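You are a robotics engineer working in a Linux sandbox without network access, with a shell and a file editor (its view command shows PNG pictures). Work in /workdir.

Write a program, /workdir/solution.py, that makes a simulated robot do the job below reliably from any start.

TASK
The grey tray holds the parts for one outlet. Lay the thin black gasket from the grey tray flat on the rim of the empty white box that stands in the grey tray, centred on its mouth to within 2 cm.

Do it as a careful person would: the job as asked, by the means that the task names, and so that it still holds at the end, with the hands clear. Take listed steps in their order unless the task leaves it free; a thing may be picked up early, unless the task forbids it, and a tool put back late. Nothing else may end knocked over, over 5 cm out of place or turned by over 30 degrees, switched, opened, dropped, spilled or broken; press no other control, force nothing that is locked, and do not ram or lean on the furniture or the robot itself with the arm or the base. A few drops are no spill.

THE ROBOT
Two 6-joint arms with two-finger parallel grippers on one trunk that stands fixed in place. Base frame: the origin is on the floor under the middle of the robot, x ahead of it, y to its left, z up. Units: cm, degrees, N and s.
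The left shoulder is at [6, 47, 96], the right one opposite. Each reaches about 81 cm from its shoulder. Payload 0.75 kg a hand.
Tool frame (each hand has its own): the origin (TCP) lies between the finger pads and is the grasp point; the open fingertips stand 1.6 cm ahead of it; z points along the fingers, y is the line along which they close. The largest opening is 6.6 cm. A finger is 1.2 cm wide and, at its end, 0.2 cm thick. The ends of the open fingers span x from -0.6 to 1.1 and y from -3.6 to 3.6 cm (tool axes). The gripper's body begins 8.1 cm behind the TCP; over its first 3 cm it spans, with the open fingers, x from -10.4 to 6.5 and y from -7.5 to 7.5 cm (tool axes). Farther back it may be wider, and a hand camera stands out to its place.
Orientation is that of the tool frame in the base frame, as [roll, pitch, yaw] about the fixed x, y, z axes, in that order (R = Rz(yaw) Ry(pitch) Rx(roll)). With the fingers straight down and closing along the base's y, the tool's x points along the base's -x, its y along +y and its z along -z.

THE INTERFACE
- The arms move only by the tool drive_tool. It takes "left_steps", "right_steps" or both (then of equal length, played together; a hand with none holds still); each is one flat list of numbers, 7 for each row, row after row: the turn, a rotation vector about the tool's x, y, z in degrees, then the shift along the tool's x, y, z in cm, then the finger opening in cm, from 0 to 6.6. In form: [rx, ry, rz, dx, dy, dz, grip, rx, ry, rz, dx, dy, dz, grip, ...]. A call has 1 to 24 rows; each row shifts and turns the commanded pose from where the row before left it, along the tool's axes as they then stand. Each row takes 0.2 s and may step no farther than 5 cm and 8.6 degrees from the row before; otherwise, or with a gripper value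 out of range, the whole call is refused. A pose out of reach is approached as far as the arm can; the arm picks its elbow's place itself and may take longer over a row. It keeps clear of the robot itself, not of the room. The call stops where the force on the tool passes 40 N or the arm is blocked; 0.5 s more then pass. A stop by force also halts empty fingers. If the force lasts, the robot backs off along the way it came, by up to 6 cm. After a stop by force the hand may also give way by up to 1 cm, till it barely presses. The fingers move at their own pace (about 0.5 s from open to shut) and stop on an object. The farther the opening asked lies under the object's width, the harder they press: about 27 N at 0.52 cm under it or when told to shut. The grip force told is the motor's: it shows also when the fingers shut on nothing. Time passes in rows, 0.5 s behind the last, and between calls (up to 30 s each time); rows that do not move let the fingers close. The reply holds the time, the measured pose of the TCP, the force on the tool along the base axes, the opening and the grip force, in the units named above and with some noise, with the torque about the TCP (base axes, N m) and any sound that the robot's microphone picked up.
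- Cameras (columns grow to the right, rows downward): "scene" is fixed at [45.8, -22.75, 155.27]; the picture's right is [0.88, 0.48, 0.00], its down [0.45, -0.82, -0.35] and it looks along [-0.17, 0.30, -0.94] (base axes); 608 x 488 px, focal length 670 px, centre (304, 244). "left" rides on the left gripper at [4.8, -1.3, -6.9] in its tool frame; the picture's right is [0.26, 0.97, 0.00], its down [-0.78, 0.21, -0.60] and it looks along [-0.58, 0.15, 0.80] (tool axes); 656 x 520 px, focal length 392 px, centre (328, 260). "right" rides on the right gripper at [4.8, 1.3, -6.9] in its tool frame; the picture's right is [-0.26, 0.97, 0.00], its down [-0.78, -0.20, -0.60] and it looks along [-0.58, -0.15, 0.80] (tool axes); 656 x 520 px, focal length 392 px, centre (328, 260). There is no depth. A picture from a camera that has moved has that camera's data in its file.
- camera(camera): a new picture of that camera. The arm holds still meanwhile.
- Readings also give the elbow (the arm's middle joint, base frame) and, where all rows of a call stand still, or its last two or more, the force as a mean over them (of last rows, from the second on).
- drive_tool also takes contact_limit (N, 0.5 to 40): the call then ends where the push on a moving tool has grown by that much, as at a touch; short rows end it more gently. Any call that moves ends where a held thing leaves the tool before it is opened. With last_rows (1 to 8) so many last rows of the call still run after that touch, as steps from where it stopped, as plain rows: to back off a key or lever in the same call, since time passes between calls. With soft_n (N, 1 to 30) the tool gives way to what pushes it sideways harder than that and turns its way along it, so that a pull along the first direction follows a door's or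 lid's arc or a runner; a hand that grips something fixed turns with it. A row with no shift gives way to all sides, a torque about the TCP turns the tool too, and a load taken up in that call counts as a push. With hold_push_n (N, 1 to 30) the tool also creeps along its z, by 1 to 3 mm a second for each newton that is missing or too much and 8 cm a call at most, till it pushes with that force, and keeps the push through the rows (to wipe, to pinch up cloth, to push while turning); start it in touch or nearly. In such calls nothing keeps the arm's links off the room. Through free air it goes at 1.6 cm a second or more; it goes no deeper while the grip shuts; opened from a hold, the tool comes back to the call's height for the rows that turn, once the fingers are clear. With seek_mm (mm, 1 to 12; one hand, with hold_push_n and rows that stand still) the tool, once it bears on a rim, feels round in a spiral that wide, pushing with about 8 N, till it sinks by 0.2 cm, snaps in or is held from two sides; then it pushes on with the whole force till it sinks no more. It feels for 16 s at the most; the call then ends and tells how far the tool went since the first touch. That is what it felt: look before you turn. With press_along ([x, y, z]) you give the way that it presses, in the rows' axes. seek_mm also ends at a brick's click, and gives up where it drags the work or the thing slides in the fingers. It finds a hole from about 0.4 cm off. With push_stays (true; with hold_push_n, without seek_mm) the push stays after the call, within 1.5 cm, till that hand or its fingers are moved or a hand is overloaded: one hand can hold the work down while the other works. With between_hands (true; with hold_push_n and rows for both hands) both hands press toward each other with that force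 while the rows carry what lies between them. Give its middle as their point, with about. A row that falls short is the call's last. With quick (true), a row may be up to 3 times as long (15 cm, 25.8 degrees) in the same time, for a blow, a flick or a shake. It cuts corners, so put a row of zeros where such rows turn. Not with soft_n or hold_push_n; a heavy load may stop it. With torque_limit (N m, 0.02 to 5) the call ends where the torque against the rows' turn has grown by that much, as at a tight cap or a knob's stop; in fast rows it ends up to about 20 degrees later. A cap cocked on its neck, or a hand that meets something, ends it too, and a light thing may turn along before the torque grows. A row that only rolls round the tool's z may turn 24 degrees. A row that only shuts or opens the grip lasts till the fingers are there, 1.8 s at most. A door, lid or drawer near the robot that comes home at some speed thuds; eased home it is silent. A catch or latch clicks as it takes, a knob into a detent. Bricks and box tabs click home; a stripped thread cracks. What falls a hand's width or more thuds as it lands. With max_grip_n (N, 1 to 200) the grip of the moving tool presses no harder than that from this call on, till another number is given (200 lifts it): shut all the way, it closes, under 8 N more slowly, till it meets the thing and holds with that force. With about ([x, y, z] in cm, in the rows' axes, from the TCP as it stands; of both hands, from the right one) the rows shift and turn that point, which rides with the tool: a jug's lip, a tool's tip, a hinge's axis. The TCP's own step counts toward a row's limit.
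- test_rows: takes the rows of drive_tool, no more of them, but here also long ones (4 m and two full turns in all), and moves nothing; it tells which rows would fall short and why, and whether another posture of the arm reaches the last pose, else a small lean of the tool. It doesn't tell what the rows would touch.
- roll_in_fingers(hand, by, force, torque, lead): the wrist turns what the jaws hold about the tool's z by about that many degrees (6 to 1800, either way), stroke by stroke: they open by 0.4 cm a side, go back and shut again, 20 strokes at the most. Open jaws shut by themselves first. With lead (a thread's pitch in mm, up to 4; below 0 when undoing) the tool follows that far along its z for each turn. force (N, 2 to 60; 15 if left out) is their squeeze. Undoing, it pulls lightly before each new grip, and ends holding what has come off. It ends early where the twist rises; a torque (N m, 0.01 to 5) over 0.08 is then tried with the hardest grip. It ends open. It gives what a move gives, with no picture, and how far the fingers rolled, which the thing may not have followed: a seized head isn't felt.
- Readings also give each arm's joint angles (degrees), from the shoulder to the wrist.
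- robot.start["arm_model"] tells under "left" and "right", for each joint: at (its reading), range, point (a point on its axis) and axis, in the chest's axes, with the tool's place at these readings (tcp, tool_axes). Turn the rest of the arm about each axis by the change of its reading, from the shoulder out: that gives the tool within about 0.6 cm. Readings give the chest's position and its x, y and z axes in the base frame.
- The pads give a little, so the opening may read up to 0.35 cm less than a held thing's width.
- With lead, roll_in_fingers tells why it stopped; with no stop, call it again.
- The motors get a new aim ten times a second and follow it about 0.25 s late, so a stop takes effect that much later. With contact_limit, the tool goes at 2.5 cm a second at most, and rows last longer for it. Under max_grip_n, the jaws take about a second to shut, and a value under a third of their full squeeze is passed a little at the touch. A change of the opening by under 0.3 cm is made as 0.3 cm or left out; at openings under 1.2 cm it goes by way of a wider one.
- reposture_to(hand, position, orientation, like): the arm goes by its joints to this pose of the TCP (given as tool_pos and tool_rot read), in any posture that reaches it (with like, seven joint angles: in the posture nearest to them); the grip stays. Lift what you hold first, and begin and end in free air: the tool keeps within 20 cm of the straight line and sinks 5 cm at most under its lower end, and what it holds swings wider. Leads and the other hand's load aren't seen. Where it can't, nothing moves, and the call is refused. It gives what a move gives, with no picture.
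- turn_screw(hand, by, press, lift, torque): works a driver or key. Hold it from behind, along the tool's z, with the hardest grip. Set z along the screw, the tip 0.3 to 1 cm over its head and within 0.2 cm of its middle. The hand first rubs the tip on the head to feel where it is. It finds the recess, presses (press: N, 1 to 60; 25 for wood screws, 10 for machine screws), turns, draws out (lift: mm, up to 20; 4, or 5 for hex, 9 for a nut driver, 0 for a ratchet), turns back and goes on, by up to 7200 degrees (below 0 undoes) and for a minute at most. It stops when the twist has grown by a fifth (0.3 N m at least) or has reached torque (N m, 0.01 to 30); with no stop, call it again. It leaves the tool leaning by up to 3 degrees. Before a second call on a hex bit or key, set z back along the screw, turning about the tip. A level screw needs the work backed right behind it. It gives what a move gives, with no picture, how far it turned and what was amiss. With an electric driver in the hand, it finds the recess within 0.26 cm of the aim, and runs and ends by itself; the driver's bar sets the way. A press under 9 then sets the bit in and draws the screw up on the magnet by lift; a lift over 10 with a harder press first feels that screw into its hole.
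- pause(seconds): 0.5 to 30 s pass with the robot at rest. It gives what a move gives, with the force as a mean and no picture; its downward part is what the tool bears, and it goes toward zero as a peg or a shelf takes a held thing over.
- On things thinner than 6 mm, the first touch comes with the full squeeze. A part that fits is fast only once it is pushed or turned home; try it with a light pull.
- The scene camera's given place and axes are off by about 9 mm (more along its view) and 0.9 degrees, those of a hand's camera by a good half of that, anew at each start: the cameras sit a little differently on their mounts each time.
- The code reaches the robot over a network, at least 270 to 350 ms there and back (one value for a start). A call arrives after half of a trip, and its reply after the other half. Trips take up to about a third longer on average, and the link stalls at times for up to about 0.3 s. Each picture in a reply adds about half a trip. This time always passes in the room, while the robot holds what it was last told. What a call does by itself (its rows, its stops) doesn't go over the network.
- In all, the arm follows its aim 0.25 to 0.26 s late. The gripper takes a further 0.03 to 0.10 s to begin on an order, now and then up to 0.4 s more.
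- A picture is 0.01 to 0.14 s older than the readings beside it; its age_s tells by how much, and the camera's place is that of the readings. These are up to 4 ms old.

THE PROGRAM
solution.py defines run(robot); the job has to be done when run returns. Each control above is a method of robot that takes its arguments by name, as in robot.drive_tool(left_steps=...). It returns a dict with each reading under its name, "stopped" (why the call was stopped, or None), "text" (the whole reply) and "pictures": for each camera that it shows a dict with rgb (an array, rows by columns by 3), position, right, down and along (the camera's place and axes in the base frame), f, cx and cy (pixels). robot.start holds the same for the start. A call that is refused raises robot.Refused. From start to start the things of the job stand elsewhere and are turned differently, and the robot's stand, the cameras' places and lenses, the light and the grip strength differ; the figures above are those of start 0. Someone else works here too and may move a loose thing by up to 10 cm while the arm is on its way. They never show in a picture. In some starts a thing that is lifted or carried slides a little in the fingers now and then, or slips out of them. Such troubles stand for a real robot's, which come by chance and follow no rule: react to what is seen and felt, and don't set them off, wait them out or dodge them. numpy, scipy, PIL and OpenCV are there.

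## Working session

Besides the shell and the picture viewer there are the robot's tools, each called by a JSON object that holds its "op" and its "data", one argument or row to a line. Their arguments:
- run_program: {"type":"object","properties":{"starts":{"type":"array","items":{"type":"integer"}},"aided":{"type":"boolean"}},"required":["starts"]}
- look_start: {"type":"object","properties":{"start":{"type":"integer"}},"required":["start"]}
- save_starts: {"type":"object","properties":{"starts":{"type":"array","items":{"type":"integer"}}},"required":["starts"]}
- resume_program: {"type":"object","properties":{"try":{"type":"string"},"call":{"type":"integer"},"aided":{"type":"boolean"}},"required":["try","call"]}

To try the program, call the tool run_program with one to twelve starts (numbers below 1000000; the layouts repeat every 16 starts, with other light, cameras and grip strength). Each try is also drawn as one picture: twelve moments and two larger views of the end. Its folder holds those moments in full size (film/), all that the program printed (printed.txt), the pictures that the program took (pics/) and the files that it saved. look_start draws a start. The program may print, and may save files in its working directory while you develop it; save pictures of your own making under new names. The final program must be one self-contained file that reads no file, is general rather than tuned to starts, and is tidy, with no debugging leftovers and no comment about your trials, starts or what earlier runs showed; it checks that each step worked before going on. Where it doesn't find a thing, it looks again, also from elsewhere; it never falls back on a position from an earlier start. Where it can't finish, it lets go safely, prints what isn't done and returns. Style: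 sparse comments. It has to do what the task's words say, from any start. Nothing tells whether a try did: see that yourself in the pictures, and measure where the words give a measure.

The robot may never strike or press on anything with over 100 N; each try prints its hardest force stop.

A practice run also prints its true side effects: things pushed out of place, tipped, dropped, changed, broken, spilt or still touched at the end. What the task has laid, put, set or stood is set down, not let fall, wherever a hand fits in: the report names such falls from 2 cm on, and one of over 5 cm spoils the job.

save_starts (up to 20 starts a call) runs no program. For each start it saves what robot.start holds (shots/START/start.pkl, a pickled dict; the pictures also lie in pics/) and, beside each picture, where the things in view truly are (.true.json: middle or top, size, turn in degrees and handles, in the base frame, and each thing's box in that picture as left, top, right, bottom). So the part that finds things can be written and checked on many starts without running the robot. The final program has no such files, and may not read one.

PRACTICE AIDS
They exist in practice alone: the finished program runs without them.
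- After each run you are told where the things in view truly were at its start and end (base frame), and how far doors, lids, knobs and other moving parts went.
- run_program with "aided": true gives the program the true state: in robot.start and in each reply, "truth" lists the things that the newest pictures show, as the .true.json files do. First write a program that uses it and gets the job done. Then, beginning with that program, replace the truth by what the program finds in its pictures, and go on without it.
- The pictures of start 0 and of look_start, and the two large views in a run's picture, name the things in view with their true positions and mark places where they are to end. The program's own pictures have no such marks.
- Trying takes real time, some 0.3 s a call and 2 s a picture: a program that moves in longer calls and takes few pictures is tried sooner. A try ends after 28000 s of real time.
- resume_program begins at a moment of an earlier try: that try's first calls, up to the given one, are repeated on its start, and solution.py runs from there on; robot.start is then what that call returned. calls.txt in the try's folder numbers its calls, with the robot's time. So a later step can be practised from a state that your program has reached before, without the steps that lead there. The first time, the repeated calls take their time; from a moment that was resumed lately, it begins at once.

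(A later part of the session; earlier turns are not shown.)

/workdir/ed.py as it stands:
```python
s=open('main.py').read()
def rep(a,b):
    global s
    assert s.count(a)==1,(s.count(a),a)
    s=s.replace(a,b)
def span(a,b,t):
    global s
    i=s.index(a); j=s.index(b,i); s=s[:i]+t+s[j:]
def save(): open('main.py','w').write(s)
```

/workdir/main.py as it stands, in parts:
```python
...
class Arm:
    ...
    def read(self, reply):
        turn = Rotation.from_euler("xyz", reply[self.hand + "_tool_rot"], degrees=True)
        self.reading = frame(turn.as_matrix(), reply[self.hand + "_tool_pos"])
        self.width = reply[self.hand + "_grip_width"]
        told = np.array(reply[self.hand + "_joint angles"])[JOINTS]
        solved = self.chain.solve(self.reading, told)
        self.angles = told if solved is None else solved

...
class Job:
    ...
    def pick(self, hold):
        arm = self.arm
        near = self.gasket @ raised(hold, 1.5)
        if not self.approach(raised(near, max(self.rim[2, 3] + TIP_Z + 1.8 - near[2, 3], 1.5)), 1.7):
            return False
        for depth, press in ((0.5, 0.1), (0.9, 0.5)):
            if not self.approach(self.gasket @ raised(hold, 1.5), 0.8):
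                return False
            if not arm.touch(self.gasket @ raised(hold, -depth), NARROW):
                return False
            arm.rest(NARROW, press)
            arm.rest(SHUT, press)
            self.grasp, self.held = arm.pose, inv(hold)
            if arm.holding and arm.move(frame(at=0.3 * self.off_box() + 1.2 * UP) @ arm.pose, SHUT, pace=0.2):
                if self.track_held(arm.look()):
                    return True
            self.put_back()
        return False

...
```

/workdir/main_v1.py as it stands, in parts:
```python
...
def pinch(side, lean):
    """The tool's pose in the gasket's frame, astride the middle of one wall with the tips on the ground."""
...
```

```bash
cd /workdir && python - <<'E'
from ed import *
rep("((0.5, 0.1), (0.9, 0.5))","((0.55, 0.55), (0.9, 0.8))")
save()
E
cat main.py devtail.py dev_pinch.py > solution.py; echo "_CYCLES=20; _VAR=[(0.55,0.55,0,1.5),(0.8,0.85,0,1.5)]" >> solution.py; cat pe.py; ls runs | tail -70 | tr '\n' ' '
```

```text
import pickle,glob,sys,numpy as np
R=[dict(r,run=d[5:-10]) for d in sorted(glob.glob(f'runs/{sys.argv[1]}/pinch.pkl')) for r in pickle.load(open(d,'rb'))]
for v in sorted({r['v'] for r in R}):
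    A=[r for r in R if r['v']==v]; H=[r for r in A if r['ok'] and r['g'] and r['g']['centre'][2]>78.8]
    far=np.array([np.degrees(r['held'][1,2])*np.sign(r['held'][1,3]) for r in H]); up=np.array([(r['held'][:3,3]-r['held0'][:3,3])@r['held0'][:3,2] for r in H])+np.radians(far)*2.285
    print(v,'n',len(A),'held',len(H),'sunk',sum(r['tray'][2]>.15 for r in A),'F',np.percentile([r['F'] for r in H],[0,50,100]),'w',np.percentile([r['w'] for r in H],[0,50,100]),'far-down deg',np.percentile(far,[0,10,50,90,100]).round(1),'up',np.percentile(up,[0,10,50,90,100]).round(2),'tray',np.percentile([np.hypot(*r['tray'][:2]) for r in A],[50,90]).round(2))
    for r in A:
        if not any(r is h for h in H): print('   ',r['run'],f"roll {r['roll']:.1f} ey {r['ey']:.2f} ez {r['e'][2]:.2f} dz {r['dz']:.2f} w {r['w']} ok {r['ok']}",r['tray'].round(1),r['g'] and (r['g']['centre'][2],r['g']['tilt']))
002_start1 003_start7 003_start8 004_start1 004_start3 005_start0 005_start1 005_start10 005_start15 005_start2 005_start4 006_start17 006_start20 006_start25 006_start26 006_start27 006_start31 007_start18 007_start21 007_start23 007_start24 007_start28 007_start30 008_start18 008_start19 008_start21 008_start24 009_start20 009_start21 009_start22 009_start29 010_start18 010_start20 010_start21 010_start24 010_start29 010_start31 
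```

{"op": "run_program", "data": {
  "starts": [5,6,9,11,12,13,14,16],
  "aided": true
}}

```text
start 5: the program ran to its end; ended at 258 s after 116 calls; force stops 0; side effects: parts tray was pushed out of place; gasket doesn't lie flat; picture: runs/011_start5/film.png
truly, at the start (base frame, cm): gasket middle [42.7, -10.6, 78.4], turned -96.0 degrees; socket box rim top [43.6, -4.4, 82.5], turned 159.0 degrees; socket lid middle [42.4, -17.8, 81.8], turned to -0.0 degrees (shut 0.0, open 115.0); lidded socket middle [42.6, -17.8, 80.1], turned -90.0 degrees; screw middle [34.3, -14.9, 78.5], turned 88.0 degrees; cable gland middle [35.1, -2.8, 79.2], turned 125.0 degrees; screw middle [36.5, -11.6, 78.5], turned -2.0 degrees; grey parts tray middle [39.0, -10.6, 78.7], turned -90.0 degrees; screw middle [34.5, -10.5, 78.5], turned -87.0 degrees; socket box middle [43.6, -4.4, 80.4], turned 159.0 degrees; screw middle [35.5, -9.3, 78.5], turned 158.0 degrees; cross-head screwdriver middle [57.0, 13.4, 79.2], turned -96.0 degrees; parts scale middle [62.5, -56.5, 78.9], turned -90.0 degrees; socket lid middle [76.4, -33.5, 83.5], turned to -0.0 degrees (shut 0.0, open 115.0); socket lid middle [76.4, -24.0, 83.5], turned to -0.0 degrees (shut 0.0, open 115.0); gasket middle [76.5, -33.5, 82.3], turned -90.0 degrees
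truly, at the end (base frame, cm): gasket middle [43.0, -10.5, 78.7], turned -85.0 degrees; socket box rim top [47.7, -0.2, 82.7], turned 163.0 degrees; screw middle [38.7, -11.1, 79.6], turned 170.0 degrees; socket lid middle [47.8, -13.7, 82.6], turned to -0.0 degrees (shut 0.0, open 115.0); screw middle [38.9, -7.0, 79.0], turned -83.0 degrees; screw middle [39.2, -6.6, 79.0], turned 71.0 degrees; screw middle [39.5, -5.9, 78.9], turned 14.0 degrees; grey parts tray middle [43.4, -7.1, 79.2], turned -87.0 degrees; lidded socket middle [48.0, -13.8, 80.9], turned -87.0 degrees; cable gland middle [38.9, 0.5, 79.4], turned -110.0 degrees; socket box middle [47.7, -0.3, 80.6], turned 163.0 degrees; cross-head screwdriver middle [57.0, 13.4, 79.2], turned -96.0 degrees; socket with one screw standing middle [60.0, 29.5, 80.5], turned -100.0 degrees; lidded socket middle [59.9, 27.9, 80.5], turned -105.0 degrees; gasket middle [60.0, 27.4, 80.5], turned -99.0 degrees; socket lid middle [60.1, 26.2, 80.5], turned to -0.0 degrees (shut 0.0, open 115.0)
truly, parts that move: socket lid turns from 0 (shut) to 115 (open) degrees: -0 at the start, -0 to -0 on the way, -0 at the end; socket lid turns from 0 (shut) to 115 (open) degrees: -0 at the start, -0 to -0 on the way, -0 at the end; socket lid turns from 0 (shut) to 115 (open) degrees: -0 at the start, -0 to -0 on the way, -0 at the end; socket lid turns from 0 (shut) to 115 (open) degrees: -0 at the start, -0 to -0 on the way, -0 at the end; gland carton front flap turns from -90 (shut) to 11 (open) degrees: 11 at the start, 11 to 11 on the way, 11 at the end; socket carton front flap turns from -90 (shut) to 54 (open) degrees: 54 at the start, 54 to 54 on the way, 54 at the end; socket lid turns from 0 (shut) to 115 (open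) degrees: -0 at the start, -0 to -0 on the way, -0 at the end; gasket carton right flap turns from -90 (shut) to 0 (open) degrees: 0 at the start, 0 to 0 on the way, 0 at the end
Done: the gasket lies flat on the rim of the box.

start 6: the program ran to its end; ended at 419 s after 187 calls; force stops 0; side effects: parts tray was pushed out of place; picture: runs/011_start6/film.png
truly, at the start (base frame, cm): gasket middle [42.7, -10.6, 78.4], turned -96.0 degrees; socket box rim top [40.5, -3.5, 82.5], turned -180.0 degrees; socket lid middle [42.4, -17.8, 81.8], turned to -0.0 degrees (shut 0.0, open 115.0); lidded socket middle [42.6, -17.8, 80.1], turned -90.0 degrees; grey parts tray middle [39.0, -10.6, 78.7], turned -90.0 degrees; cable gland middle [35.1, -2.8, 79.2], turned 125.0 degrees; socket box middle [40.5, -3.5, 80.4], turned -180.0 degrees; cross-head screwdriver middle [57.0, 13.4, 79.2], turned -96.0 degrees; parts scale tare button middle [53.9, -62.0, 79.9], slid to -0.0 (shut 0.0, open 0.2); screw middle [74.6, -25.9, 82.6], turned -90.0 degrees; parts scale middle [62.5, -56.5, 78.9], turned -90.0 degrees; screw middle [74.6, -22.1, 82.6], turned -90.0 degrees; socket lid middle [76.4, -33.5, 83.5], turned to -0.0 degrees (shut 0.0, open 115.0); gasket carton front flap middle [67.8, 7.3, 85.8], turned to 8.0 degrees (shut -90.0, open 8.0); gasket middle [76.5, -33.5, 82.3], turned -90.0 degrees; cable gland middle [73.8, -42.5, 79.7], turned -90.0 degrees
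truly, at the end (base frame, cm): gasket middle [52.3, -6.0, 78.4], turned -87.0 degrees; socket box rim top [47.2, 1.7, 82.5], turned -178.0 degrees; screw middle [40.3, -9.3, 78.5], turned 118.0 degrees; socket lid middle [49.5, -12.6, 81.8], turned to -0.0 degrees (shut 0.0, open 115.0); lidded socket middle [49.7, -12.6, 80.1], turned -88.0 degrees; grey parts tray middle [46.9, -5.5, 78.7], turned -87.0 degrees; cable gland middle [41.9, 2.1, 79.2], turned 125.0 degrees; socket box middle [47.2, 1.7, 80.4], turned -178.0 degrees; cross-head screwdriver middle [56.6, 13.5, 79.2], turned -92.0 degrees; socket with one screw standing middle [60.0, 29.5, 80.5], turned -100.0 degrees; lidded socket middle [59.9, 27.9, 80.5], turned -105.0 degrees; gasket middle [59.9, 27.4, 80.5], turned -99.0 degrees; screw carton front flap middle [68.5, 40.3, 85.8], turned to 5.0 degrees (shut -90.0, open 5.0); socket lid middle [60.1, 26.2, 80.5], turned to -0.0 degrees (shut 0.0, open 115.0); gasket carton front flap middle [67.8, 7.3, 85.8], turned to 8.0 degrees (shut -90.0, open 8.0); gasket carton right flap middle [71.5, 0.1, 85.5], turned to 0.0 degrees (shut -90.0, open 0.0)
truly, parts that move: socket lid turns from 0 (shut) to 115 (open) degrees: -0 at the start, -0 to -0 on the way, -0 at the end; parts scale tare button slides from 0 (shut) to 2 (open) mm: -0 at the start, -0 to -0 on the way, -0 at the end; socket lid turns from 0 (shut) to 115 (open) degrees: -0 at the start, -0 to -0 on the way, -0 at the end; gasket carton front flap turns from -90 (shut) to 8 (open) degrees: 8 at the start, 8 to 8 on the way, 8 at the end; socket lid turns from 0 (shut) to 115 (open) degrees: -0 at the start, -0 to -0 on the way, -0 at the end; screw carton front flap turns from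 -90 (shut) to 5 (open) degrees: 5 at the start, 5 to 5 on the way, 5 at the end; gland carton front flap turns from -90 (shut) to 11 (open) degrees: 11 at the start, 11 to 11 on the way, 11 at the end; socket carton front flap turns from -90 (shut) to 54 (open) degrees: 54 at the start, 54 to 54 on the way, 54 at the end
Done: the gasket lies flat on the rim of the box.

start 9: the program ran to its end; ended at 422 s after 189 calls; force stops 0; side effects: box was pushed out of place; picture: runs/011_start9/film.png
truly, at the start (base frame, cm): gasket middle [42.7, -5.6, 78.4], turned -96.0 degrees; socket box rim top [43.3, 2.5, 82.5], turned 36.0 degrees; cable gland middle [35.1, 2.2, 79.2], turned 125.0 degrees; socket box middle [43.3, 2.5, 80.4], turned 36.0 degrees; screw middle [35.5, -4.3, 78.5], turned 158.0 degrees; screw middle [34.5, -5.5, 78.5], turned -87.0 degrees; grey parts tray middle [39.0, -5.6, 78.7], turned -90.0 degrees; screw middle [36.5, -6.6, 78.5], turned -2.0 degrees; screw middle [34.3, -9.9, 78.5], turned 88.0 degrees; socket lid middle [42.4, -12.8, 81.8], turned to -0.0 degrees (shut 0.0, open 115.0); cross-head screwdriver middle [57.0, 18.4, 79.2], turned -96.0 degrees; lidded socket middle [42.6, -12.8, 80.1], turned -90.0 degrees; gasket carton front flap middle [67.8, 12.3, 85.8], turned to 8.0 degrees (shut -90.0, open 8.0); socket lid middle [60.1, 31.2, 80.5], turned to -0.0 degrees (shut 0.0, open 115.0); gasket middle [60.0, 32.4, 80.5], turned -99.0 degrees; lidded socket middle [59.9, 32.9, 80.5], turned -105.0 degrees
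truly, at the end (base frame, cm): gasket middle [45.2, -4.9, 78.4], turned -100.0 degrees; cable gland middle [37.8, 0.4, 79.2], turned 120.0 degrees; socket box middle [47.3, 0.8, 80.4], turned 66.0 degrees; screw middle [37.4, -6.3, 78.5], turned -142.0 degrees; grey parts tray middle [42.0, -7.4, 78.7], turned -92.0 degrees; screw middle [36.9, -7.0, 78.5], turned -78.0 degrees; screw middle [38.5, -8.3, 78.5], turned 157.0 degrees; socket lid middle [44.7, -14.7, 81.8], turned to -0.0 degrees (shut 0.0, open 115.0); lidded socket middle [44.9, -14.7, 80.1], turned -91.0 degrees; cross-head screwdriver middle [57.0, 18.4, 79.2], turned -96.0 degrees; gasket carton front flap middle [67.8, 12.3, 85.8], turned to 8.0 degrees (shut -90.0, open 8.0); parts scale tare button middle [53.9, -57.0, 79.9], slid to -0.0 (shut 0.0, open 0.2); parts scale middle [62.5, -51.5, 78.9], turned -90.0 degrees; gasket carton middle [72.5, 11.6, 80.7], turned -98.0 degrees; screw middle [74.6, -20.9, 82.6], turned -90.0 degrees; socket lid middle [76.4, -19.0, 83.5], turned to -0.0 degrees (shut 0.0, open 115.0)
truly, parts that move: socket lid turns from 0 (shut) to 115 (open) degrees: -0 at the start, -0 to -0 on the way, -0 at the end; gasket carton front flap turns from -90 (shut) to 8 (open) degrees: 8 at the start, 8 to 8 on the way, 8 at the end; socket lid turns from 0 (shut) to 115 (open) degrees: -0 at the start, -0 to -0 on the way, -0 at the end; socket lid turns from 0 (shut) to 115 (open) degrees: -0 at the start, -0 to -0 on the way, -0 at the end; gasket carton right flap turns from -90 (shut) to 0 (open) degrees: 0 at the start, 0 to 0 on the way, 0 at the end; socket lid turns from 0 (shut) to 115 (open) degrees: -0 at the start, -0 to -0 on the way, -0 at the end;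 parts scale tare button slides from 0 (shut) to 2 (open) mm: -0 at the start, -0 to -0 on the way, -0 at the end; socket lid turns from 0 (shut) to 115 (open) degrees: -0 at the start, -0 to -0 on the way, -0 at the end
Done: the gasket lies flat on the rim of the box.

start 11: the program ran to its end; ended at 401 s after 187 calls; force stops 0; side effects: none; picture: runs/011_start11/film.png
truly, at the start (base frame, cm): gasket middle [47.7, -0.6, 78.4], turned -96.0 degrees; socket box rim top [48.4, 5.5, 82.5], turned -107.0 degrees; socket lid middle [47.4, -7.8, 81.8], turned to -0.0 degrees (shut 0.0, open 115.0); screw middle [39.3, -4.9, 78.5], turned 88.0 degrees; cable gland middle [40.1, 7.2, 79.2], turned 125.0 degrees; lidded socket middle [47.6, -7.8, 80.1], turned -90.0 degrees; screw middle [39.5, -0.5, 78.5], turned -87.0 degrees; screw middle [41.5, -1.6, 78.5], turned -2.0 degrees; screw middle [40.5, 0.7, 78.5], turned 158.0 degrees; socket box middle [48.4, 5.5, 80.4], turned -107.0 degrees; grey parts tray middle [44.0, -0.6, 78.7], turned -90.0 degrees; cross-head screwdriver middle [62.0, 23.4, 79.2], turned -96.0 degrees; socket lid middle [65.1, 36.2, 80.5], turned to -0.0 degrees (shut 0.0, open 115.0); gasket middle [65.0, 37.4, 80.5], turned -99.0 degrees; lidded socket middle [64.9, 37.9, 80.5], turned -105.0 degrees; gasket carton front flap middle [72.8, 17.3, 85.8], turned to 8.0 degrees (shut -90.0, open 8.0)
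truly, at the end (base frame, cm): gasket middle [51.5, -0.7, 78.4], turned -89.0 degrees; socket box rim top [50.8, 8.0, 82.5], turned -107.0 degrees; socket lid middle [51.1, -5.8, 81.8], turned to -0.0 degrees (shut 0.0, open 115.0); screw middle [41.7, -2.3, 78.5], turned 34.0 degrees; lidded socket middle [51.3, -5.8, 80.1], turned -88.0 degrees; screw middle [43.7, 0.9, 78.5], turned 8.0 degrees; grey parts tray middle [46.6, 1.9, 78.7], turned -90.0 degrees; screw middle [41.9, 2.1, 78.5], turned -78.0 degrees; screw middle [42.8, 3.2, 78.5], turned 13.0 degrees; socket box middle [50.8, 8.0, 80.4], turned -107.0 degrees; cable gland middle [42.5, 9.7, 79.2], turned 125.0 degrees; cross-head screwdriver middle [62.0, 23.4, 79.2], turned -96.0 degrees; lidded socket middle [64.9, 37.9, 80.5], turned -105.0 degrees; gasket middle [65.0, 37.4, 80.5], turned -99.0 degrees; socket lid middle [65.1, 36.2, 80.5], turned to -0.0 degrees (shut 0.0, open 115.0); socket with one screw standing middle [65.0, 39.5, 80.5], turned -100.0 degrees
truly, parts that move: socket lid turns from 0 (shut) to 115 (open) degrees: -0 at the start, -0 to -0 on the way, -0 at the end; socket lid turns from 0 (shut) to 115 (open) degrees: -0 at the start, -0 to -0 on the way, -0 at the end; gasket carton front flap turns from -90 (shut) to 8 (open) degrees: 8 at the start, 8 to 8 on the way, 8 at the end; gland carton front flap turns from -90 (shut) to 11 (open) degrees: 11 at the start, 11 to 11 on the way, 11 at the end; gasket carton right flap turns from -90 (shut) to 0 (open) degrees: 0 at the start, 0 to 0 on the way, 0 at the end; socket lid turns from 0 (shut) to 115 (open) degrees: -0 at the start, -0 to -0 on the way, -0 at the end; socket lid turns from 0 (shut) to 115 (open) degrees: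 -0 at the start, -0 to -0 on the way, -0 at the end; socket lid turns from 0 (shut) to 115 (open) degrees: -0 at the start, -0 to -0 on the way, -0 at the end
Done: the gasket lies flat on the rim of the box.

start 12: the program ran to its end; ended at 401 s after 188 calls; force stops 0; side effects: parts tray was pushed out of place; picture: runs/011_start12/film.png
truly, at the start (base frame, cm): gasket middle [42.7, 4.4, 78.4], turned -96.0 degrees; socket box rim top [41.1, 10.5, 82.5], turned -173.0 degrees; cable gland middle [35.1, 12.2, 79.2], turned 125.0 degrees; socket box middle [41.1, 10.5, 80.4], turned -173.0 degrees; screw middle [35.5, 5.7, 78.5], turned 158.0 degrees; socket lid middle [42.4, -2.8, 81.8], turned to -0.0 degrees (shut 0.0, open 115.0); screw middle [34.5, 4.5, 78.5], turned -87.0 degrees; grey parts tray middle [39.0, 4.4, 78.7], turned -90.0 degrees; screw middle [34.3, 0.1, 78.5], turned 88.0 degrees; screw middle [36.5, 3.4, 78.5], turned -2.0 degrees; lidded socket middle [42.6, -2.8, 80.1], turned -90.0 degrees; cross-head screwdriver middle [57.0, 28.4, 79.2], turned -96.0 degrees; gasket carton front flap middle [67.8, 22.3, 85.8], turned to 8.0 degrees (shut -90.0, open 8.0); gasket carton right flap middle [71.5, 15.1, 85.5], turned to 0.0 degrees (shut -90.0, open 0.0); gland carton front flap middle [68.2, 37.6, 85.7], turned to 11.0 degrees (shut -90.0, open 11.0); socket with one screw standing middle [60.0, 44.5, 80.5], turned -100.0 degrees
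truly, at the end (base frame, cm): gasket middle [49.6, 0.8, 78.4], turned -105.0 degrees; socket box rim top [48.8, 6.5, 82.5], turned 171.0 degrees; cable gland middle [43.2, 5.9, 79.2], turned 25.0 degrees; socket box middle [48.8, 6.5, 80.4], turned 171.0 degrees; grey parts tray middle [46.7, -2.0, 78.7], turned -96.0 degrees; socket lid middle [48.7, -9.1, 81.8], turned to -0.0 degrees (shut 0.0, open 115.0); lidded socket middle [48.9, -9.2, 80.1], turned -97.0 degrees; parts scale tare button middle [53.9, -47.0, 79.9], slid to -0.0 (shut 0.0, open 0.2); parts scale middle [62.5, -41.5, 78.9], turned -90.0 degrees; bin for finished sockets middle [63.0, -60.5, 84.2], turned -90.0 degrees; socket lid middle [76.4, -27.5, 83.5], turned to -0.0 degrees (shut 0.0, open 115.0); cable gland middle [73.8, -27.5, 79.7], turned -90.0 degrees; gasket middle [76.5, -27.5, 82.3], turned -90.0 degrees; lidded socket middle [76.6, -27.5, 81.8], turned -90.0 degrees; lidded socket middle [76.6, -18.5, 81.8], turned -90.0 degrees; finished socket middle [76.5, -27.5, 80.1], turned -90.0 degrees
truly, parts that move: socket lid turns from 0 (shut) to 115 (open) degrees: -0 at the start, -0 to -0 on the way, -0 at the end; gasket carton front flap turns from -90 (shut) to 8 (open) degrees: 8 at the start, 8 to 8 on the way, 8 at the end; gasket carton right flap turns from -90 (shut) to 0 (open) degrees: 0 at the start, 0 to 0 on the way, 0 at the end; gland carton front flap turns from -90 (shut) to 11 (open) degrees: 11 at the start, 11 to 11 on the way, 11 at the end; socket box carton front flap turns from -90 (shut) to 58 (open) degrees: 58.5 at the start, 58.5 to 58.5 on the way, 58.5 at the end; socket lid turns from 0 (shut) to 115 (open) degrees: -0 at the start, -0 to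 -0 on the way, -0 at the end; socket lid turns from 0 (shut) to 115 (open) degrees: -0 at the start, -0 to -0 on the way, -0 at the end; socket lid turns from 0 (shut) to 115 (open) degrees: -0 at the start, -0 to -0 on the way, -0 at the end
Done: the gasket lies flat on the rim of the box.

start 13: the program ran to its end; ended at 424 s after 189 calls; force stops 0; side effects: parts tray was pushed out of place; gasket doesn't lie flat; picture: runs/011_start13/film.png
truly, at the start (base frame, cm): gasket middle [42.7, 9.4, 78.4], turned -96.0 degrees; socket box rim top [40.8, 18.5, 82.5], turned -89.0 degrees; socket lid middle [42.4, 2.2, 81.8], turned to -0.0 degrees (shut 0.0, open 115.0); lidded socket middle [42.6, 2.2, 80.1], turned -90.0 degrees; screw middle [34.3, 5.1, 78.5], turned 88.0 degrees; screw middle [36.5, 8.4, 78.5], turned -2.0 degrees; screw middle [34.5, 9.5, 78.5], turned -87.0 degrees; grey parts tray middle [39.0, 9.4, 78.7], turned -90.0 degrees; screw middle [35.5, 10.7, 78.5], turned 158.0 degrees; socket box middle [40.8, 18.5, 80.4], turned -89.0 degrees; cable gland middle [35.1, 17.2, 79.2], turned 125.0 degrees; cross-head screwdriver middle [57.0, 33.4, 79.2], turned -96.0 degrees; gasket carton front flap middle [67.8, 27.3, 85.8], turned to 8.0 degrees (shut -90.0, open 8.0); socket lid middle [60.1, 46.2, 80.5], turned to -0.0 degrees (shut 0.0, open 115.0); gasket middle [60.0, 47.4, 80.5], turned -99.0 degrees; lidded socket middle [59.9, 47.9, 80.5], turned -105.0 degrees
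truly, at the end (base frame, cm): gasket middle [52.8, 2.6, 79.0], turned -128.0 degrees; cable gland middle [41.4, 10.7, 79.2], turned 13.0 degrees; socket box middle [48.2, 12.0, 80.4], turned -96.0 degrees; screw middle [40.4, 0.2, 78.5], turned 71.0 degrees; grey parts tray middle [46.9, 3.1, 78.7], turned -95.0 degrees; socket lid middle [48.9, -3.9, 81.8], turned to -0.0 degrees (shut 0.0, open 115.0); lidded socket middle [49.1, -4.0, 80.1], turned -95.0 degrees; cross-head screwdriver middle [57.0, 33.4, 79.2], turned -96.0 degrees; parts scale tare button middle [53.9, -42.0, 79.9], slid to -0.0 (shut 0.0, open 0.2); parts scale middle [62.5, -36.5, 78.9], turned -90.0 degrees; gasket carton front flap middle [67.8, 27.3, 85.8], turned to 8.0 degrees (shut -90.0, open 8.0); gasket carton right flap middle [71.5, 20.1, 85.5], turned to 0.0 degrees (shut -90.0, open 0.0); bin for finished sockets middle [63.0, -55.5, 84.2], turned -90.0 degrees; gasket middle [72.6, 24.2, 78.6], turned -118.0 degrees; gasket carton middle [72.5, 26.6, 80.7], turned -98.0 degrees; socket lid middle [76.4, -4.0, 83.5], turned to -0.0 degrees (shut 0.0, open 115.0)
truly, parts that move: socket lid turns from 0 (shut) to 115 (open) degrees: -0 at the start, -0 to -0 on the way, -0 at the end; gasket carton front flap turns from -90 (shut) to 8 (open) degrees: 8 at the start, 8 to 8 on the way, 8 at the end; socket lid turns from 0 (shut) to 115 (open) degrees: -0 at the start, -0 to -0 on the way, -0 at the end; socket lid turns from 0 (shut) to 115 (open) degrees: -0 at the start, -0 to -0 on the way, -0 at the end; gasket carton right flap turns from -90 (shut) to 0 (open) degrees: 0 at the start, 0 to 0 on the way, 0 at the end; socket lid turns from 0 (shut) to 115 (open) degrees: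 -0 at the start, -0 to -0 on the way, -0 at the end; parts scale tare button slides from 0 (shut) to 2 (open) mm: -0 at the start, -0 to -0 on the way, -0 at the end; socket lid turns from 0 (shut) to 115 (open) degrees: -0 at the start, -0 to -0 on the way, -0 at the end
Done: the gasket lies flat on the rim of the box.

start 14: the program ran to its end; ended at 409 s after 188 calls; force stops 0; side effects: none; picture: runs/011_start14/film.png
truly, at the start (base frame, cm): gasket middle [42.7, -0.6, 78.4], turned -96.0 degrees; socket box rim top [44.0, 7.6, 82.5], turned 99.0 degrees; socket lid middle [42.4, -7.8, 81.8], turned to -0.0 degrees (shut 0.0, open 115.0); lidded socket middle [42.6, -7.8, 80.1], turned -90.0 degrees; screw middle [34.3, -4.9, 78.5], turned 88.0 degrees; screw middle [36.5, -1.6, 78.5], turned -2.0 degrees; screw middle [34.5, -0.5, 78.5], turned -87.0 degrees; screw middle [35.5, 0.7, 78.5], turned 158.0 degrees; grey parts tray middle [39.0, -0.6, 78.7], turned -90.0 degrees; cable gland middle [35.1, 7.2, 79.2], turned 125.0 degrees; socket box middle [44.0, 7.6, 80.4], turned 99.0 degrees; cross-head screwdriver middle [57.0, 23.4, 79.2], turned -96.0 degrees; gasket carton front flap middle [67.8, 17.3, 85.8], turned to 8.0 degrees (shut -90.0, open 8.0); socket lid middle [60.1, 36.2, 80.5], turned to -0.0 degrees (shut 0.0, open 115.0); gasket middle [60.0, 37.4, 80.5], turned -99.0 degrees; lidded socket middle [59.9, 37.9, 80.5], turned -105.0 degrees
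truly, at the end (base frame, cm): gasket middle [43.9, 1.6, 78.4], turned -108.0 degrees; cable gland middle [38.6, 5.0, 79.2], turned 121.0 degrees; socket box middle [48.3, 6.0, 80.4], turned 87.0 degrees; screw middle [38.3, -1.5, 78.5], turned 7.0 degrees; grey parts tray middle [42.3, -2.9, 78.7], turned -93.0 degrees; screw middle [37.8, -2.4, 78.5], turned -77.0 degrees; socket lid middle [45.3, -10.2, 81.8], turned to -0.0 degrees (shut 0.0, open 115.0); lidded socket middle [45.5, -10.2, 80.1], turned -93.0 degrees; cross-head screwdriver middle [57.0, 23.4, 79.2], turned -96.0 degrees; gasket carton front flap middle [67.8, 17.3, 85.8], turned to 8.0 degrees (shut -90.0, open 8.0); gasket carton right flap middle [71.5, 10.1, 85.5], turned to 0.0 degrees (shut -90.0, open 0.0); parts scale tare button middle [53.9, -52.0, 79.9], slid to -0.0 (shut 0.0, open 0.2); gasket middle [71.4, 13.8, 78.8], turned -59.0 degrees; parts scale middle [62.5, -46.5, 78.9], turned -90.0 degrees; gasket middle [72.6, 14.2, 78.6], turned -118.0 degrees; gasket carton middle [72.5, 16.6, 80.7], turned -98.0 degrees
truly, parts that move: socket lid turns from 0 (shut) to 115 (open) degrees: -0 at the start, -0 to -0 on the way, -0 at the end; gasket carton front flap turns from -90 (shut) to 8 (open) degrees: 8 at the start, 8 to 8 on the way, 8 at the end; socket lid turns from 0 (shut) to 115 (open) degrees: -0 at the start, -0 to -0 on the way, -0 at the end; parts scale tare button slides from 0 (shut) to 2 (open) mm: -0 at the start, -0 to -0 on the way, -0 at the end; socket lid turns from 0 (shut) to 115 (open) degrees: -0 at the start, -0 to -0 on the way, -0 at the end; gasket carton right flap turns from -90 (shut) to 0 (open) degrees: 0 at the start, 0 to 0 on the way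, 0 at the end
Done: the gasket lies flat on the rim of the box.

start 16: the program ran to its end; ended at 224 s after 98 calls; force stops 0; side effects: gasket doesn't lie flat; picture: runs/011_start16/film.png
truly, at the start (base frame, cm): gasket middle [47.7, -5.6, 78.4], turned -96.0 degrees; socket box rim top [46.4, 1.4, 82.5], turned -49.0 degrees; cable gland middle [40.1, 2.2, 79.2], turned 125.0 degrees; socket box middle [46.4, 1.4, 80.4], turned -49.0 degrees; socket lid middle [47.4, -12.8, 81.8], turned to -0.0 degrees (shut 0.0, open 115.0); screw middle [39.3, -9.9, 78.5], turned 88.0 degrees; screw middle [39.5, -5.5, 78.5], turned -87.0 degrees; screw middle [40.5, -4.3, 78.5], turned 158.0 degrees; screw middle [41.5, -6.6, 78.5], turned -2.0 degrees; lidded socket middle [47.6, -12.8, 80.1], turned -90.0 degrees; grey parts tray middle [44.0, -5.6, 78.7], turned -90.0 degrees; cross-head screwdriver middle [62.0, 18.4, 79.2], turned -96.0 degrees; gasket carton front flap middle [72.8, 12.3, 85.8], turned to 8.0 degrees (shut -90.0, open 8.0); socket lid middle [65.1, 31.2, 80.5], turned to -0.0 degrees (shut 0.0, open 115.0); gasket middle [65.0, 32.4, 80.5], turned -99.0 degrees; lidded socket middle [64.9, 32.9, 80.5], turned -105.0 degrees
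truly, at the end (base frame, cm): gasket middle [47.7, -5.3, 78.4], turned -92.0 degrees; socket box rim top [46.6, 2.6, 82.9], turned -46.0 degrees; grey parts tray middle [45.1, -4.2, 79.0], turned -87.0 degrees; socket box middle [46.6, 2.7, 80.8], turned -46.0 degrees; screw middle [42.4, -5.4, 78.8], turned -114.0 degrees; screw middle [41.7, -5.3, 78.8], turned -175.0 degrees; screw middle [41.5, -3.4, 78.8], turned 174.0 degrees; cable gland middle [40.1, 3.2, 79.7], turned 109.0 degrees; screw middle [38.0, -10.9, 78.7], turned 155.0 degrees; cross-head screwdriver middle [62.0, 18.4, 79.2], turned -96.0 degrees; gasket carton right flap middle [76.5, 5.1, 85.5], turned to 0.0 degrees (shut -90.0, open 0.0); gasket carton front flap middle [72.8, 12.3, 85.8], turned to 8.0 degrees (shut -90.0, open 8.0); socket with one screw standing middle [65.0, 34.5, 80.5], turned -100.0 degrees; lidded socket middle [64.9, 32.9, 80.5], turned -105.0 degrees; gasket middle [65.0, 32.4, 80.5], turned -99.0 degrees; socket lid middle [65.1, 31.2, 80.5], turned to -0.0 degrees (shut 0.0, open 115.0)
truly, parts that move: socket lid turns from 0 (shut) to 115 (open) degrees: -0 at the start, -0 to -0 on the way, -0 at the end; gasket carton front flap turns from -90 (shut) to 8 (open) degrees: 8 at the start, 8 to 8 on the way, 8 at the end; socket lid turns from 0 (shut) to 115 (open) degrees: -0 at the start, -0 to -0 on the way, -0 at the end; screw carton front flap turns from -90 (shut) to 5 (open) degrees: 5 at the start, 5 to 5 on the way, 5 at the end; socket lid turns from 0 (shut) to 115 (open) degrees: -0 at the start, -0 to -0 on the way, -0 at the end; gasket carton right flap turns from -90 (shut) to 0 (open) degrees: 0 at the start, 0 to 0 on the way, 0 at the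 end
Done: the gasket lies flat on the rim of the box.
```

```bash
cd /workdir && python pe.py '011_*' | cut -c1-230
```

```text
0 n 71 held 35 sunk 0 F [19.7 29.1 33.3] w [0.26 0.29 0.51] far-down deg [-6.9 -4.2 -1.   1.   4.4] up [-0.36 -0.11 -0.02  0.16  0.37] tray [0.22 0.76]
    011_start11 roll 1.3 ey 0.18 ez 0.03 dz 0.01 w 0.0 ok False [0.  0.1 0. ] (78.4, 0)
    011_start11 roll -0.9 ey 0.18 ez 0.09 dz 0.09 w 0.0 ok False [0.1 0.2 0. ] (78.4, 0)
    011_start11 roll -1.0 ey 0.13 ez 0.08 dz 0.07 w 0.0 ok False [0.  0.1 0. ] (78.4, 0)
    011_start11 roll -1.8 ey 0.06 ez 0.09 dz 0.01 w 0.0 ok False [0.1 0.2 0. ] (78.4, 0)
    011_start11 roll -1.5 ey 0.11 ez 0.11 dz 0.09 w 0.0 ok False [0.1 0.1 0. ] (78.4, 0)
    011_start12 roll -0.9 ey 0.09 ez -0.01 dz 0.01 w 0.45 ok False [ 0.4 -0.2  0. ] (79.7, 3)
    011_start12 roll 1.6 ey 0.07 ez -0.09 dz 0.05 w 0.0 ok False [-0.4  0.   0. ] (78.4, 0)
    011_start12 roll -0.9 ey 0.16 ez -0.02 dz 0.03 w 0.0 ok True [ 0.5 -0.3  0. ] (78.4, 0)
    011_start12 roll -1.0 ey 0.14 ez -0.01 dz 0.00 w 0.0 ok False [ 0.9 -0.4  0. ] (78.4, 0)
    011_start12 roll -1.8 ey 0.16 ez 0.01 dz -0.03 w 0.0 ok False [ 0.6 -0.3  0. ] (78.4, 0)
    011_start12 roll -1.5 ey 0.17 ez -0.02 dz -0.02 w 0.0 ok False [ 0.4 -0.3  0. ] (78.4, 0)
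    011_start13 roll 1.3 ey 0.19 ez -0.04 dz 0.02 w 0.0 ok False [ 0.2 -0.1  0. ] (79.1, 12)
    011_start13 roll -0.9 ey 0.16 ez 0.00 dz 0.00 w 0.0 ok False [ 1.  -0.4  0. ] (79.1, 12)
    011_start13 roll -1.0 ey 0.15 ez 0.00 dz -0.02 w 0.0 ok False [ 0.9 -0.5  0. ] (79.1, 12)
    011_start13 roll -1.8 ey 0.21 ez 0.02 dz 0.00 w 0.0 ok False [ 0.6 -0.3  0. ] (79.0, 11)
    011_start13 roll -1.5 ey 0.24 ez 0.03 dz 0.03 w 0.0 ok False [ 0.4 -0.2  0. ] (79.0, 11)
    011_start14 roll 1.0 ey 0.00 ez -0.04 dz 0.13 w 0.0 ok True [0. 0. 0.] (78.4, 0)
    011_start16 roll -1.8 ey -0.14 ez -0.16 dz 0.02 w 0.0 ok False [0.  0.1 0. ] (78.4, 0)
    011_start16 roll -0.9 ey -0.19 ez -0.07 dz -0.05 w 0.0 ok False [0.1 0.1 0. ] (78.4, 0)
    011_start16 roll 1.6 ey -0.09 ez 0.02 dz 0.08 w 0.0 ok False [-0.6  0.2  0. ] (78.4, 0)
    011_start5 roll 1.8 ey 0.21 ez -0.11 dz 0.04 w 0.0 ok True [-0.1  0.1  0. ] (78.4, 0)
    011_start6 roll 0.1 ey 0.08 ez 0.02 dz 0.14 w 0.0 ok True [0.4 0.1 0. ] (78.4, 0)
    011_start6 roll -1.8 ey 0.29 ez 0.05 dz 0.04 w 0.0 ok False [0.1 0.2 0. ] (78.4, 0)
    011_start6 roll -0.9 ey 0.16 ez 0.04 dz 0.01 w 0.0 ok False [0.7 0.2 0. ] (78.4, 0)
    011_start6 roll 1.6 ey 0.12 ez -0.00 dz -0.01 w 0.0 ok False [0.1 0.1 0. ] (78.4, 0)
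    011_start6 roll 0.2 ey 0.05 ez 0.05 dz 0.00 w 0.0 ok False [0.8 0.4 0. ] (78.4, 0)
    011_start6 roll 1.3 ey 0.00 ez 0.03 dz 0.01 w 0.0 ok False [-0.4  0.3  0. ] (78.4, 0)
    011_start6 roll -0.9 ey 0.22 ez 0.06 dz 0.02 w 0.0 ok False [0.9 0.3 0. ] (78.4, 0)
    011_start6 roll -1.0 ey 0.09 ez 0.07 dz 0.04 w 0.0 ok False [0.1 0.2 0. ] (78.4, 0)
    011_start6 roll -1.8 ey 0.16 ez 0.04 dz 0.02 w 0.0 ok False [0.1 0.1 0. ] (78.4, 0)
    011_start6 roll -1.5 ey 0.18 ez 0.05 dz 0.01 w 0.0 ok False [0.9 0.3 0. ] (78.4, 0)
    011_start9 roll -0.1 ey 0.12 ez -0.12 dz -0.01 w 0.0 ok True [ 0.1 -0.1  0. ] (78.4, 0)
    011_start9 roll 0.9 ey 0.04 ez -0.04 dz -0.03 w 0.0 ok True [ 0.1 -0.1  0. ] (78.4, 0)
    011_start9 roll 1.0 ey 0.18 ez -0.03 dz 0.05 w 0.0 ok True [0.2 0.  0. ] (78.4, 0)
    011_start9 roll 1.8 ey 0.01 ez -0.06 dz 0.03 w 0.0 ok False [0. 0. 0.] (78.4, 0)
    011_start9 roll 1.5 ey -0.02 ez -0.21 dz 0.01 w 0.0 ok False [0. 0. 0.] (78.4, 0)
1 n 71 held 28 sunk 2 F [19.9 29.1 33.5] w [0.23 0.29 0.51] far-down deg [-4.2 -2.1 -0.5  2.1  8.5] up [-0.13 -0.11 -0.05  0.11  0.33] tray [0.42 1.13]
    011_start11 roll -0.4 ey 0.13 ez -0.03 dz 0.07 w 0.0 ok False [0. 0. 0.] (78.4, 0)
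    011_start11 roll -2.4 ey 0.31 ez 0.16 dz 0.06 w 0.0 ok True [0.2 0.2 0. ] (78.4, 0)
    011_start11 roll 0.2 ey 0.20 ez 0.03 dz -0.01 w 0.0 ok False [0.  0.1 0. ] (78.4, 0)
    011_start11 roll 1.4 ey 0.33 ez 0.09 dz 0.06 w 0.0 ok False [0.2 0.1 0. ] (78.4, 0)
    011_start11 roll -0.2 ey 0.13 ez 0.09 dz 0.11 w 0.0 ok False [0.2 0.2 0. ] (78.4, 0)
    011_start11 roll -0.5 ey 0.16 ez 0.14 dz 0.02 w 0.0 ok False [0.2 0.2 0. ] (78.4, 0)
    011_start11 roll -1.2 ey 0.06 ez 0.11 dz 0.08 w 0.0 ok False [0.4 0.3 0. ] (78.4, 0)
    011_start12 roll 2.2 ey 0.07 ez -0.03 dz 0.00 w 0.42 ok False [-0.2 -0.3  0. ] (79.3, 1)
    011_start12 roll -0.4 ey 0.26 ez 0.01 dz -0.01 w 0.45 ok False [ 0.8 -0.5  0. ] (79.8, 6)
    011_start12 roll -0.5 ey 0.21 ez 0.01 dz 0.03 w 0.26 ok False [ 0.7 -0.5  0. ] (79.3, 0)
    011_start12 roll 1.4 ey 0.19 ez -0.00 dz -0.02 w 0.0 ok False [ 0.2 -0.3  0. ] (78.4, 0)
    011_start12 roll -0.2 ey 0.20 ez 0.02 dz 0.00 w 0.0 ok False [ 1.  -0.6  0. ] (78.4, 0)
    011_start12 roll -0.5 ey 0.24 ez 0.01 dz -0.01 w 0.0 ok False [ 1.1 -0.6  0. ] (78.4, 0)
    011_start12 roll -1.2 ey 0.26 ez 0.01 dz -0.01 w 0.0 ok False [ 1.1 -0.7  0. ] (78.4, 0)
    011_start13 roll -0.4 ey 0.18 ez -0.15 dz -0.02 w 0.0 ok False [ 0.1 -0.2  0. ] (78.4, 0)
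    011_start13 roll -2.4 ey 0.24 ez -0.00 dz 0.05 w 0.0 ok True [ 0.8 -0.6  0. ] (78.4, 0)
    011_start13 roll 0.2 ey 0.17 ez -0.05 dz -0.01 w 0.0 ok False [ 0.  -0.1  0. ] (79.1, 12)
    011_start13 roll 1.4 ey 0.29 ez -0.04 dz -0.02 w 0.0 ok False [ 0.4 -0.5  0. ] (79.1, 12)
    011_start13 roll -0.2 ey 0.19 ez 0.02 dz 0.02 w 0.0 ok False [ 1.3 -0.8  0. ] (79.0, 11)
    011_start13 roll -0.5 ey 0.23 ez 0.00 dz -0.02 w 0.0 ok False [ 0.6 -0.4  0. ] (79.0, 11)
    011_start13 roll -1.2 ey 0.34 ez 0.01 dz 0.00 w 0.0 ok False [ 1.1 -0.6  0. ] (79.0, 11)
    011_start14 roll -2.3 ey 0.36 ez 0.05 dz 0.09 w 0.0 ok True [ 0.1 -0.3  0. ] (78.4, 0)
    011_start14 roll 0.2 ey 0.17 ez -0.09 dz 0.05 w 0.0 ok True [ 0.1 -0.1  0. ] (78.4, 0)
    011_start16 roll 2.3 ey -0.23 ez 0.08 dz -0.05 w 0.0 ok True [0.7 0.3 0. ] (78.4, 0)
    011_start16 roll 2.2 ey -0.30 ez 0.02 dz 0.10 w 0.0 ok False [0.1 0.3 0. ] (78.4, 0)
    011_start16 roll -0.4 ey -0.16 ez -0.04 dz 0.02 w 0.0 ok False [0.1 0.1 0. ] (78.4, 0)
    011_start16 roll -2.4 ey 0.00 ez 0.05 dz 0.26 w 0.0 ok False [-0.1  0.1  0.3] (78.4, 7)
    011_start5 roll -0.2 ey 0.26 ez 0.02 dz 0.27 w 0.0 ok False [0.8 0.8 0.5] (78.7, 10)
    011_start6 roll 2.3 ey 0.12 ez 0.00 dz 0.03 w 0.0 ok False [0.2 0.3 0. ] (78.4, 0)
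    011_start6 roll 2.2 ey 0.22 ez 0.02 dz -0.01 w 0.0 ok False [0.3 0.4 0. ] (78.4, 0)
    011_start6 roll -0.4 ey 0.14 ez 0.05 dz -0.03 w 0.0 ok False [1.  0.3 0. ] (78.4, 0)
    011_start6 roll -0.5 ey 0.18 ez 0.06 dz 0.01 w 0.0 ok False [1.2 0.4 0. ] (78.4, 0)
    011_start6 roll -2.4 ey 0.23 ez 0.06 dz 0.01 w 0.0 ok False [0.8 0.3 0. ] (78.4, 0)
    011_start6 roll 0.2 ey 0.13 ez -0.01 dz -0.04 w 0.0 ok False [0. 0. 0.] (78.4, 0)
    011_start6 roll 1.4 ey 0.22 ez 0.03 dz -0.02 w 0.0 ok False [0.4 0.4 0. ] (78.4, 0)
    011_start6 roll -0.2 ey 0.19 ez 0.07 dz 0.01 w 0.0 ok False [1.2 0.5 0. ] (78.4, 0)
    011_start6 roll -0.5 ey 0.15 ez 0.05 dz -0.02 w 0.0 ok False [0.9 0.5 0. ] (78.4, 0)
    011_start6 roll -1.2 ey 0.29 ez 0.06 dz 0.00 w 0.0 ok False [0.9 0.4 0. ] (78.4, 0)
    011_start9 roll 0.5 ey 0.06 ez 0.02 dz 0.05 w 0.0 ok True [0. 0. 0.] (78.4, 0)
    011_start9 roll -0.2 ey 0.07 ez 0.13 dz 0.17 w 0.0 ok True [ 0.4 -0.1  0. ] (78.4, 0)
    011_start9 roll 0.2 ey 0.29 ez -0.09 dz 0.02 w 0.0 ok True [ 0.1 -0.1  0. ] (78.4, 0)
    011_start9 roll 0.5 ey 0.16 ez -0.12 dz 0.06 w 0.0 ok False [ 0.1 -0.2  0. ] (78.4, 0)
    011_start9 roll 1.2 ey 0.19 ez -0.01 dz 0.02 w 0.0 ok False [0. 0. 0.] (78.4, 0)
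```

```bash
cd /workdir && cat > pe2.py <<'E'
import pickle,glob,sys,numpy as np,re
for d in sorted(glob.glob(f'runs/{sys.argv[1]}/pinch.pkl')):
    R=pickle.load(open(d,'rb')); T=open(d[:-9]+'trace.txt').read()
    pl=re.findall(r'plan \(.*?\) (.*)',T)[-1]
    print(d[5:-10],pl)
    print('   ',' '.join(('H' if r['w']>0.15 else 'x')+f"{r['v']}" for r in R))
E
python pe2.py '011_*'; python pe2.py '010_*'; python pe2.py '009_*'
```

```text
011_start11 right cost 15.4 lean 24 toolx [0.1  0.91 0.41] at [-2.32 -0.17  1.54]
    H0 H1 H0 H1 H0 x1 H0 H1 H0 x1 x0 x1 x0 x1 x0 x1 x0 x1 x0 x1
011_start12 left cost 0.5 lean 3 toolx [ 0.09  0.99 -0.05] at [-2.27  0.13  1.6 ]
    H0 H1 H0 H1 H0 H1 x0 H1 H0 H1 H0 H1 x0 x1 x0 x1 x0 x1 x0 x1
011_start13 left cost 0.0 lean 0 toolx [0.1  1.   0.01] at [-2.3   0.05  1.54]
    H0 H1 H0 H1 H0 x1 H0 H1 H0 x1 x0 x1 x0 x1 x0 x1 x0 x1 x0 x1
011_start14 left cost 1.1 lean 15 toolx [-0.11 -0.96  0.25] at [-2.26  0.46  1.57]
    H0 x1 H0 H1 H0 H1 H0 H1 H0 H1 H0 H1 H0 H1 x0 x1 H0 H1 H0 H1
011_start16 right cost 8.4 lean 18 toolx [-0.1  -0.95 -0.31] at [ 2.28 -0.2   1.67]
    H0 x1 x0 x1 x0 x1 x0 H1 H0 x1
011_start5 right cost 0.4 lean 3 toolx [-0.1  -0.99 -0.06] at [-2.25  0.28  1.6 ]
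    H0 H1 x0 H1 H0 H1 H0 H1 H0 H1 H0 x1
011_start6 right cost 0.0 lean 3 toolx [0.11 0.99 0.06] at [-2.3  -0.    1.57]
    x0 x1 x0 x1 x0 x1 x0 x1 x0 x1 x0 x1 x0 x1 x0 x1 x0 x1 x0 x1
011_start9 left cost 6.7 lean 21 toolx [-0.1  -0.93  0.36] at [-2.24  0.59  1.56]
    x0 H1 H0 H1 H0 H1 H0 x1 H0 H1 H0 x1 x0 H1 x0 x1 x0 x1 x0 x1
010_start18 right cost 1.6 lean 18 toolx [0.1  0.95 0.31] at [-2.31 -0.03  1.57]
    H0 H1 H2 H3 H0 H1 H2 H3 H0 H1 x2 H3 H0 H1 H2 H3 x0 H1 H2 H3 H0 H1 x2 H3 H0 x1 x2 x3 x0 H1 x2 x3
010_start20 right cost 1.6 lean 15 toolx [0.09 0.96 0.26] at [-2.29 -0.    1.58]
    H0 H1 H2 H3 H0 H1 H2 H3 H0 H1 H2 H3 H0 H1 x2
010_start21 right cost 0.5 lean 3 toolx [-0.12 -0.99 -0.06] at [-2.25  0.33  1.6 ]
    H0 H1 H2 H3 H0 H1 H2 H3 H0 H1 x2 H3 H0 H1 H2 x3 H0 H1 H2 H3 H0 H1 H2 H3 H0 H1 H2 H3
010_start24 left cost 1.2 lean 15 toolx [-0.11 -0.96  0.26] at [-2.23  0.48  1.6 ]
    H0 H1 x2 H3 H0 H1 x2 H3 H0 H1 H2 H3 H0 H1 x2 H3 H0 H1 H2 x3 H0 H1 x2 H3 H0 H1 x2 H3 H0 x1 x2 H3
010_start29 left cost 0.0 lean 0 toolx [0.1 1.  0. ] at [-2.29  0.05  1.56]
    H0 H1 H2 H3 H0 H1 H2 H3 H0 H1 H2 H3 H0 H1 H2 H3 H0 H1 x2 H3 H0 H1 H2 H3 H0 H1 H2 H3 H0 H1 H2 H3
010_start31 right cost 5.9 lean 24 toolx [0.09 0.91 0.41] at [-2.32 -0.18  1.54]
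    H0 H1 H2 H3 H0 H1 H2 H3 H0 x1 H2 H3 H0 H1 x2 H3 H0 H1 x2 H3 x0 H1 x2 H3 H0 H1 x2 H3 x0
009_start20 right cost 1.7 lean 15 toolx [0.09 0.96 0.26] at [-2.29  0.01  1.59]
    H0 H1 H2 H3 H0 H1 H2 H3 H0 H1 H2 H3
009_start21 right cost 0.5 lean 3 toolx [-0.12 -0.99 -0.06] at [-2.25  0.34  1.6 ]
    H0 H1 H2 x3 H0 H1 x2 x3 H0 H1 x2 H3 H0 H1 H2 H3 x0 H1 x2
009_start22 right cost 0.0 lean 0 toolx [ 0.12  0.99 -0.  ] at [-2.29  0.11  1.55]
    H0 H1 H2 H3 H0 H1 x2 H3 H0 H1 H2 H3 H0 H1 H2 H3 H0 H1 H2 H3 H0 H1 H2 H3 H0 H1 H2 H3 H0 H1 H2 H3
009_start29 left cost 0.0 lean 0 toolx [-0.1 -1.  -0. ] at [-2.26  0.38  1.55]
    H0 H1 H2 H3 H0 H1 x2 H3 H0 H1 H2 H3 H0 H1 H2 H3 H0 H1 H2 H3 H0 H1 x2 H3 H0 H1 H2 H3 H0 H1 H2 x3
```

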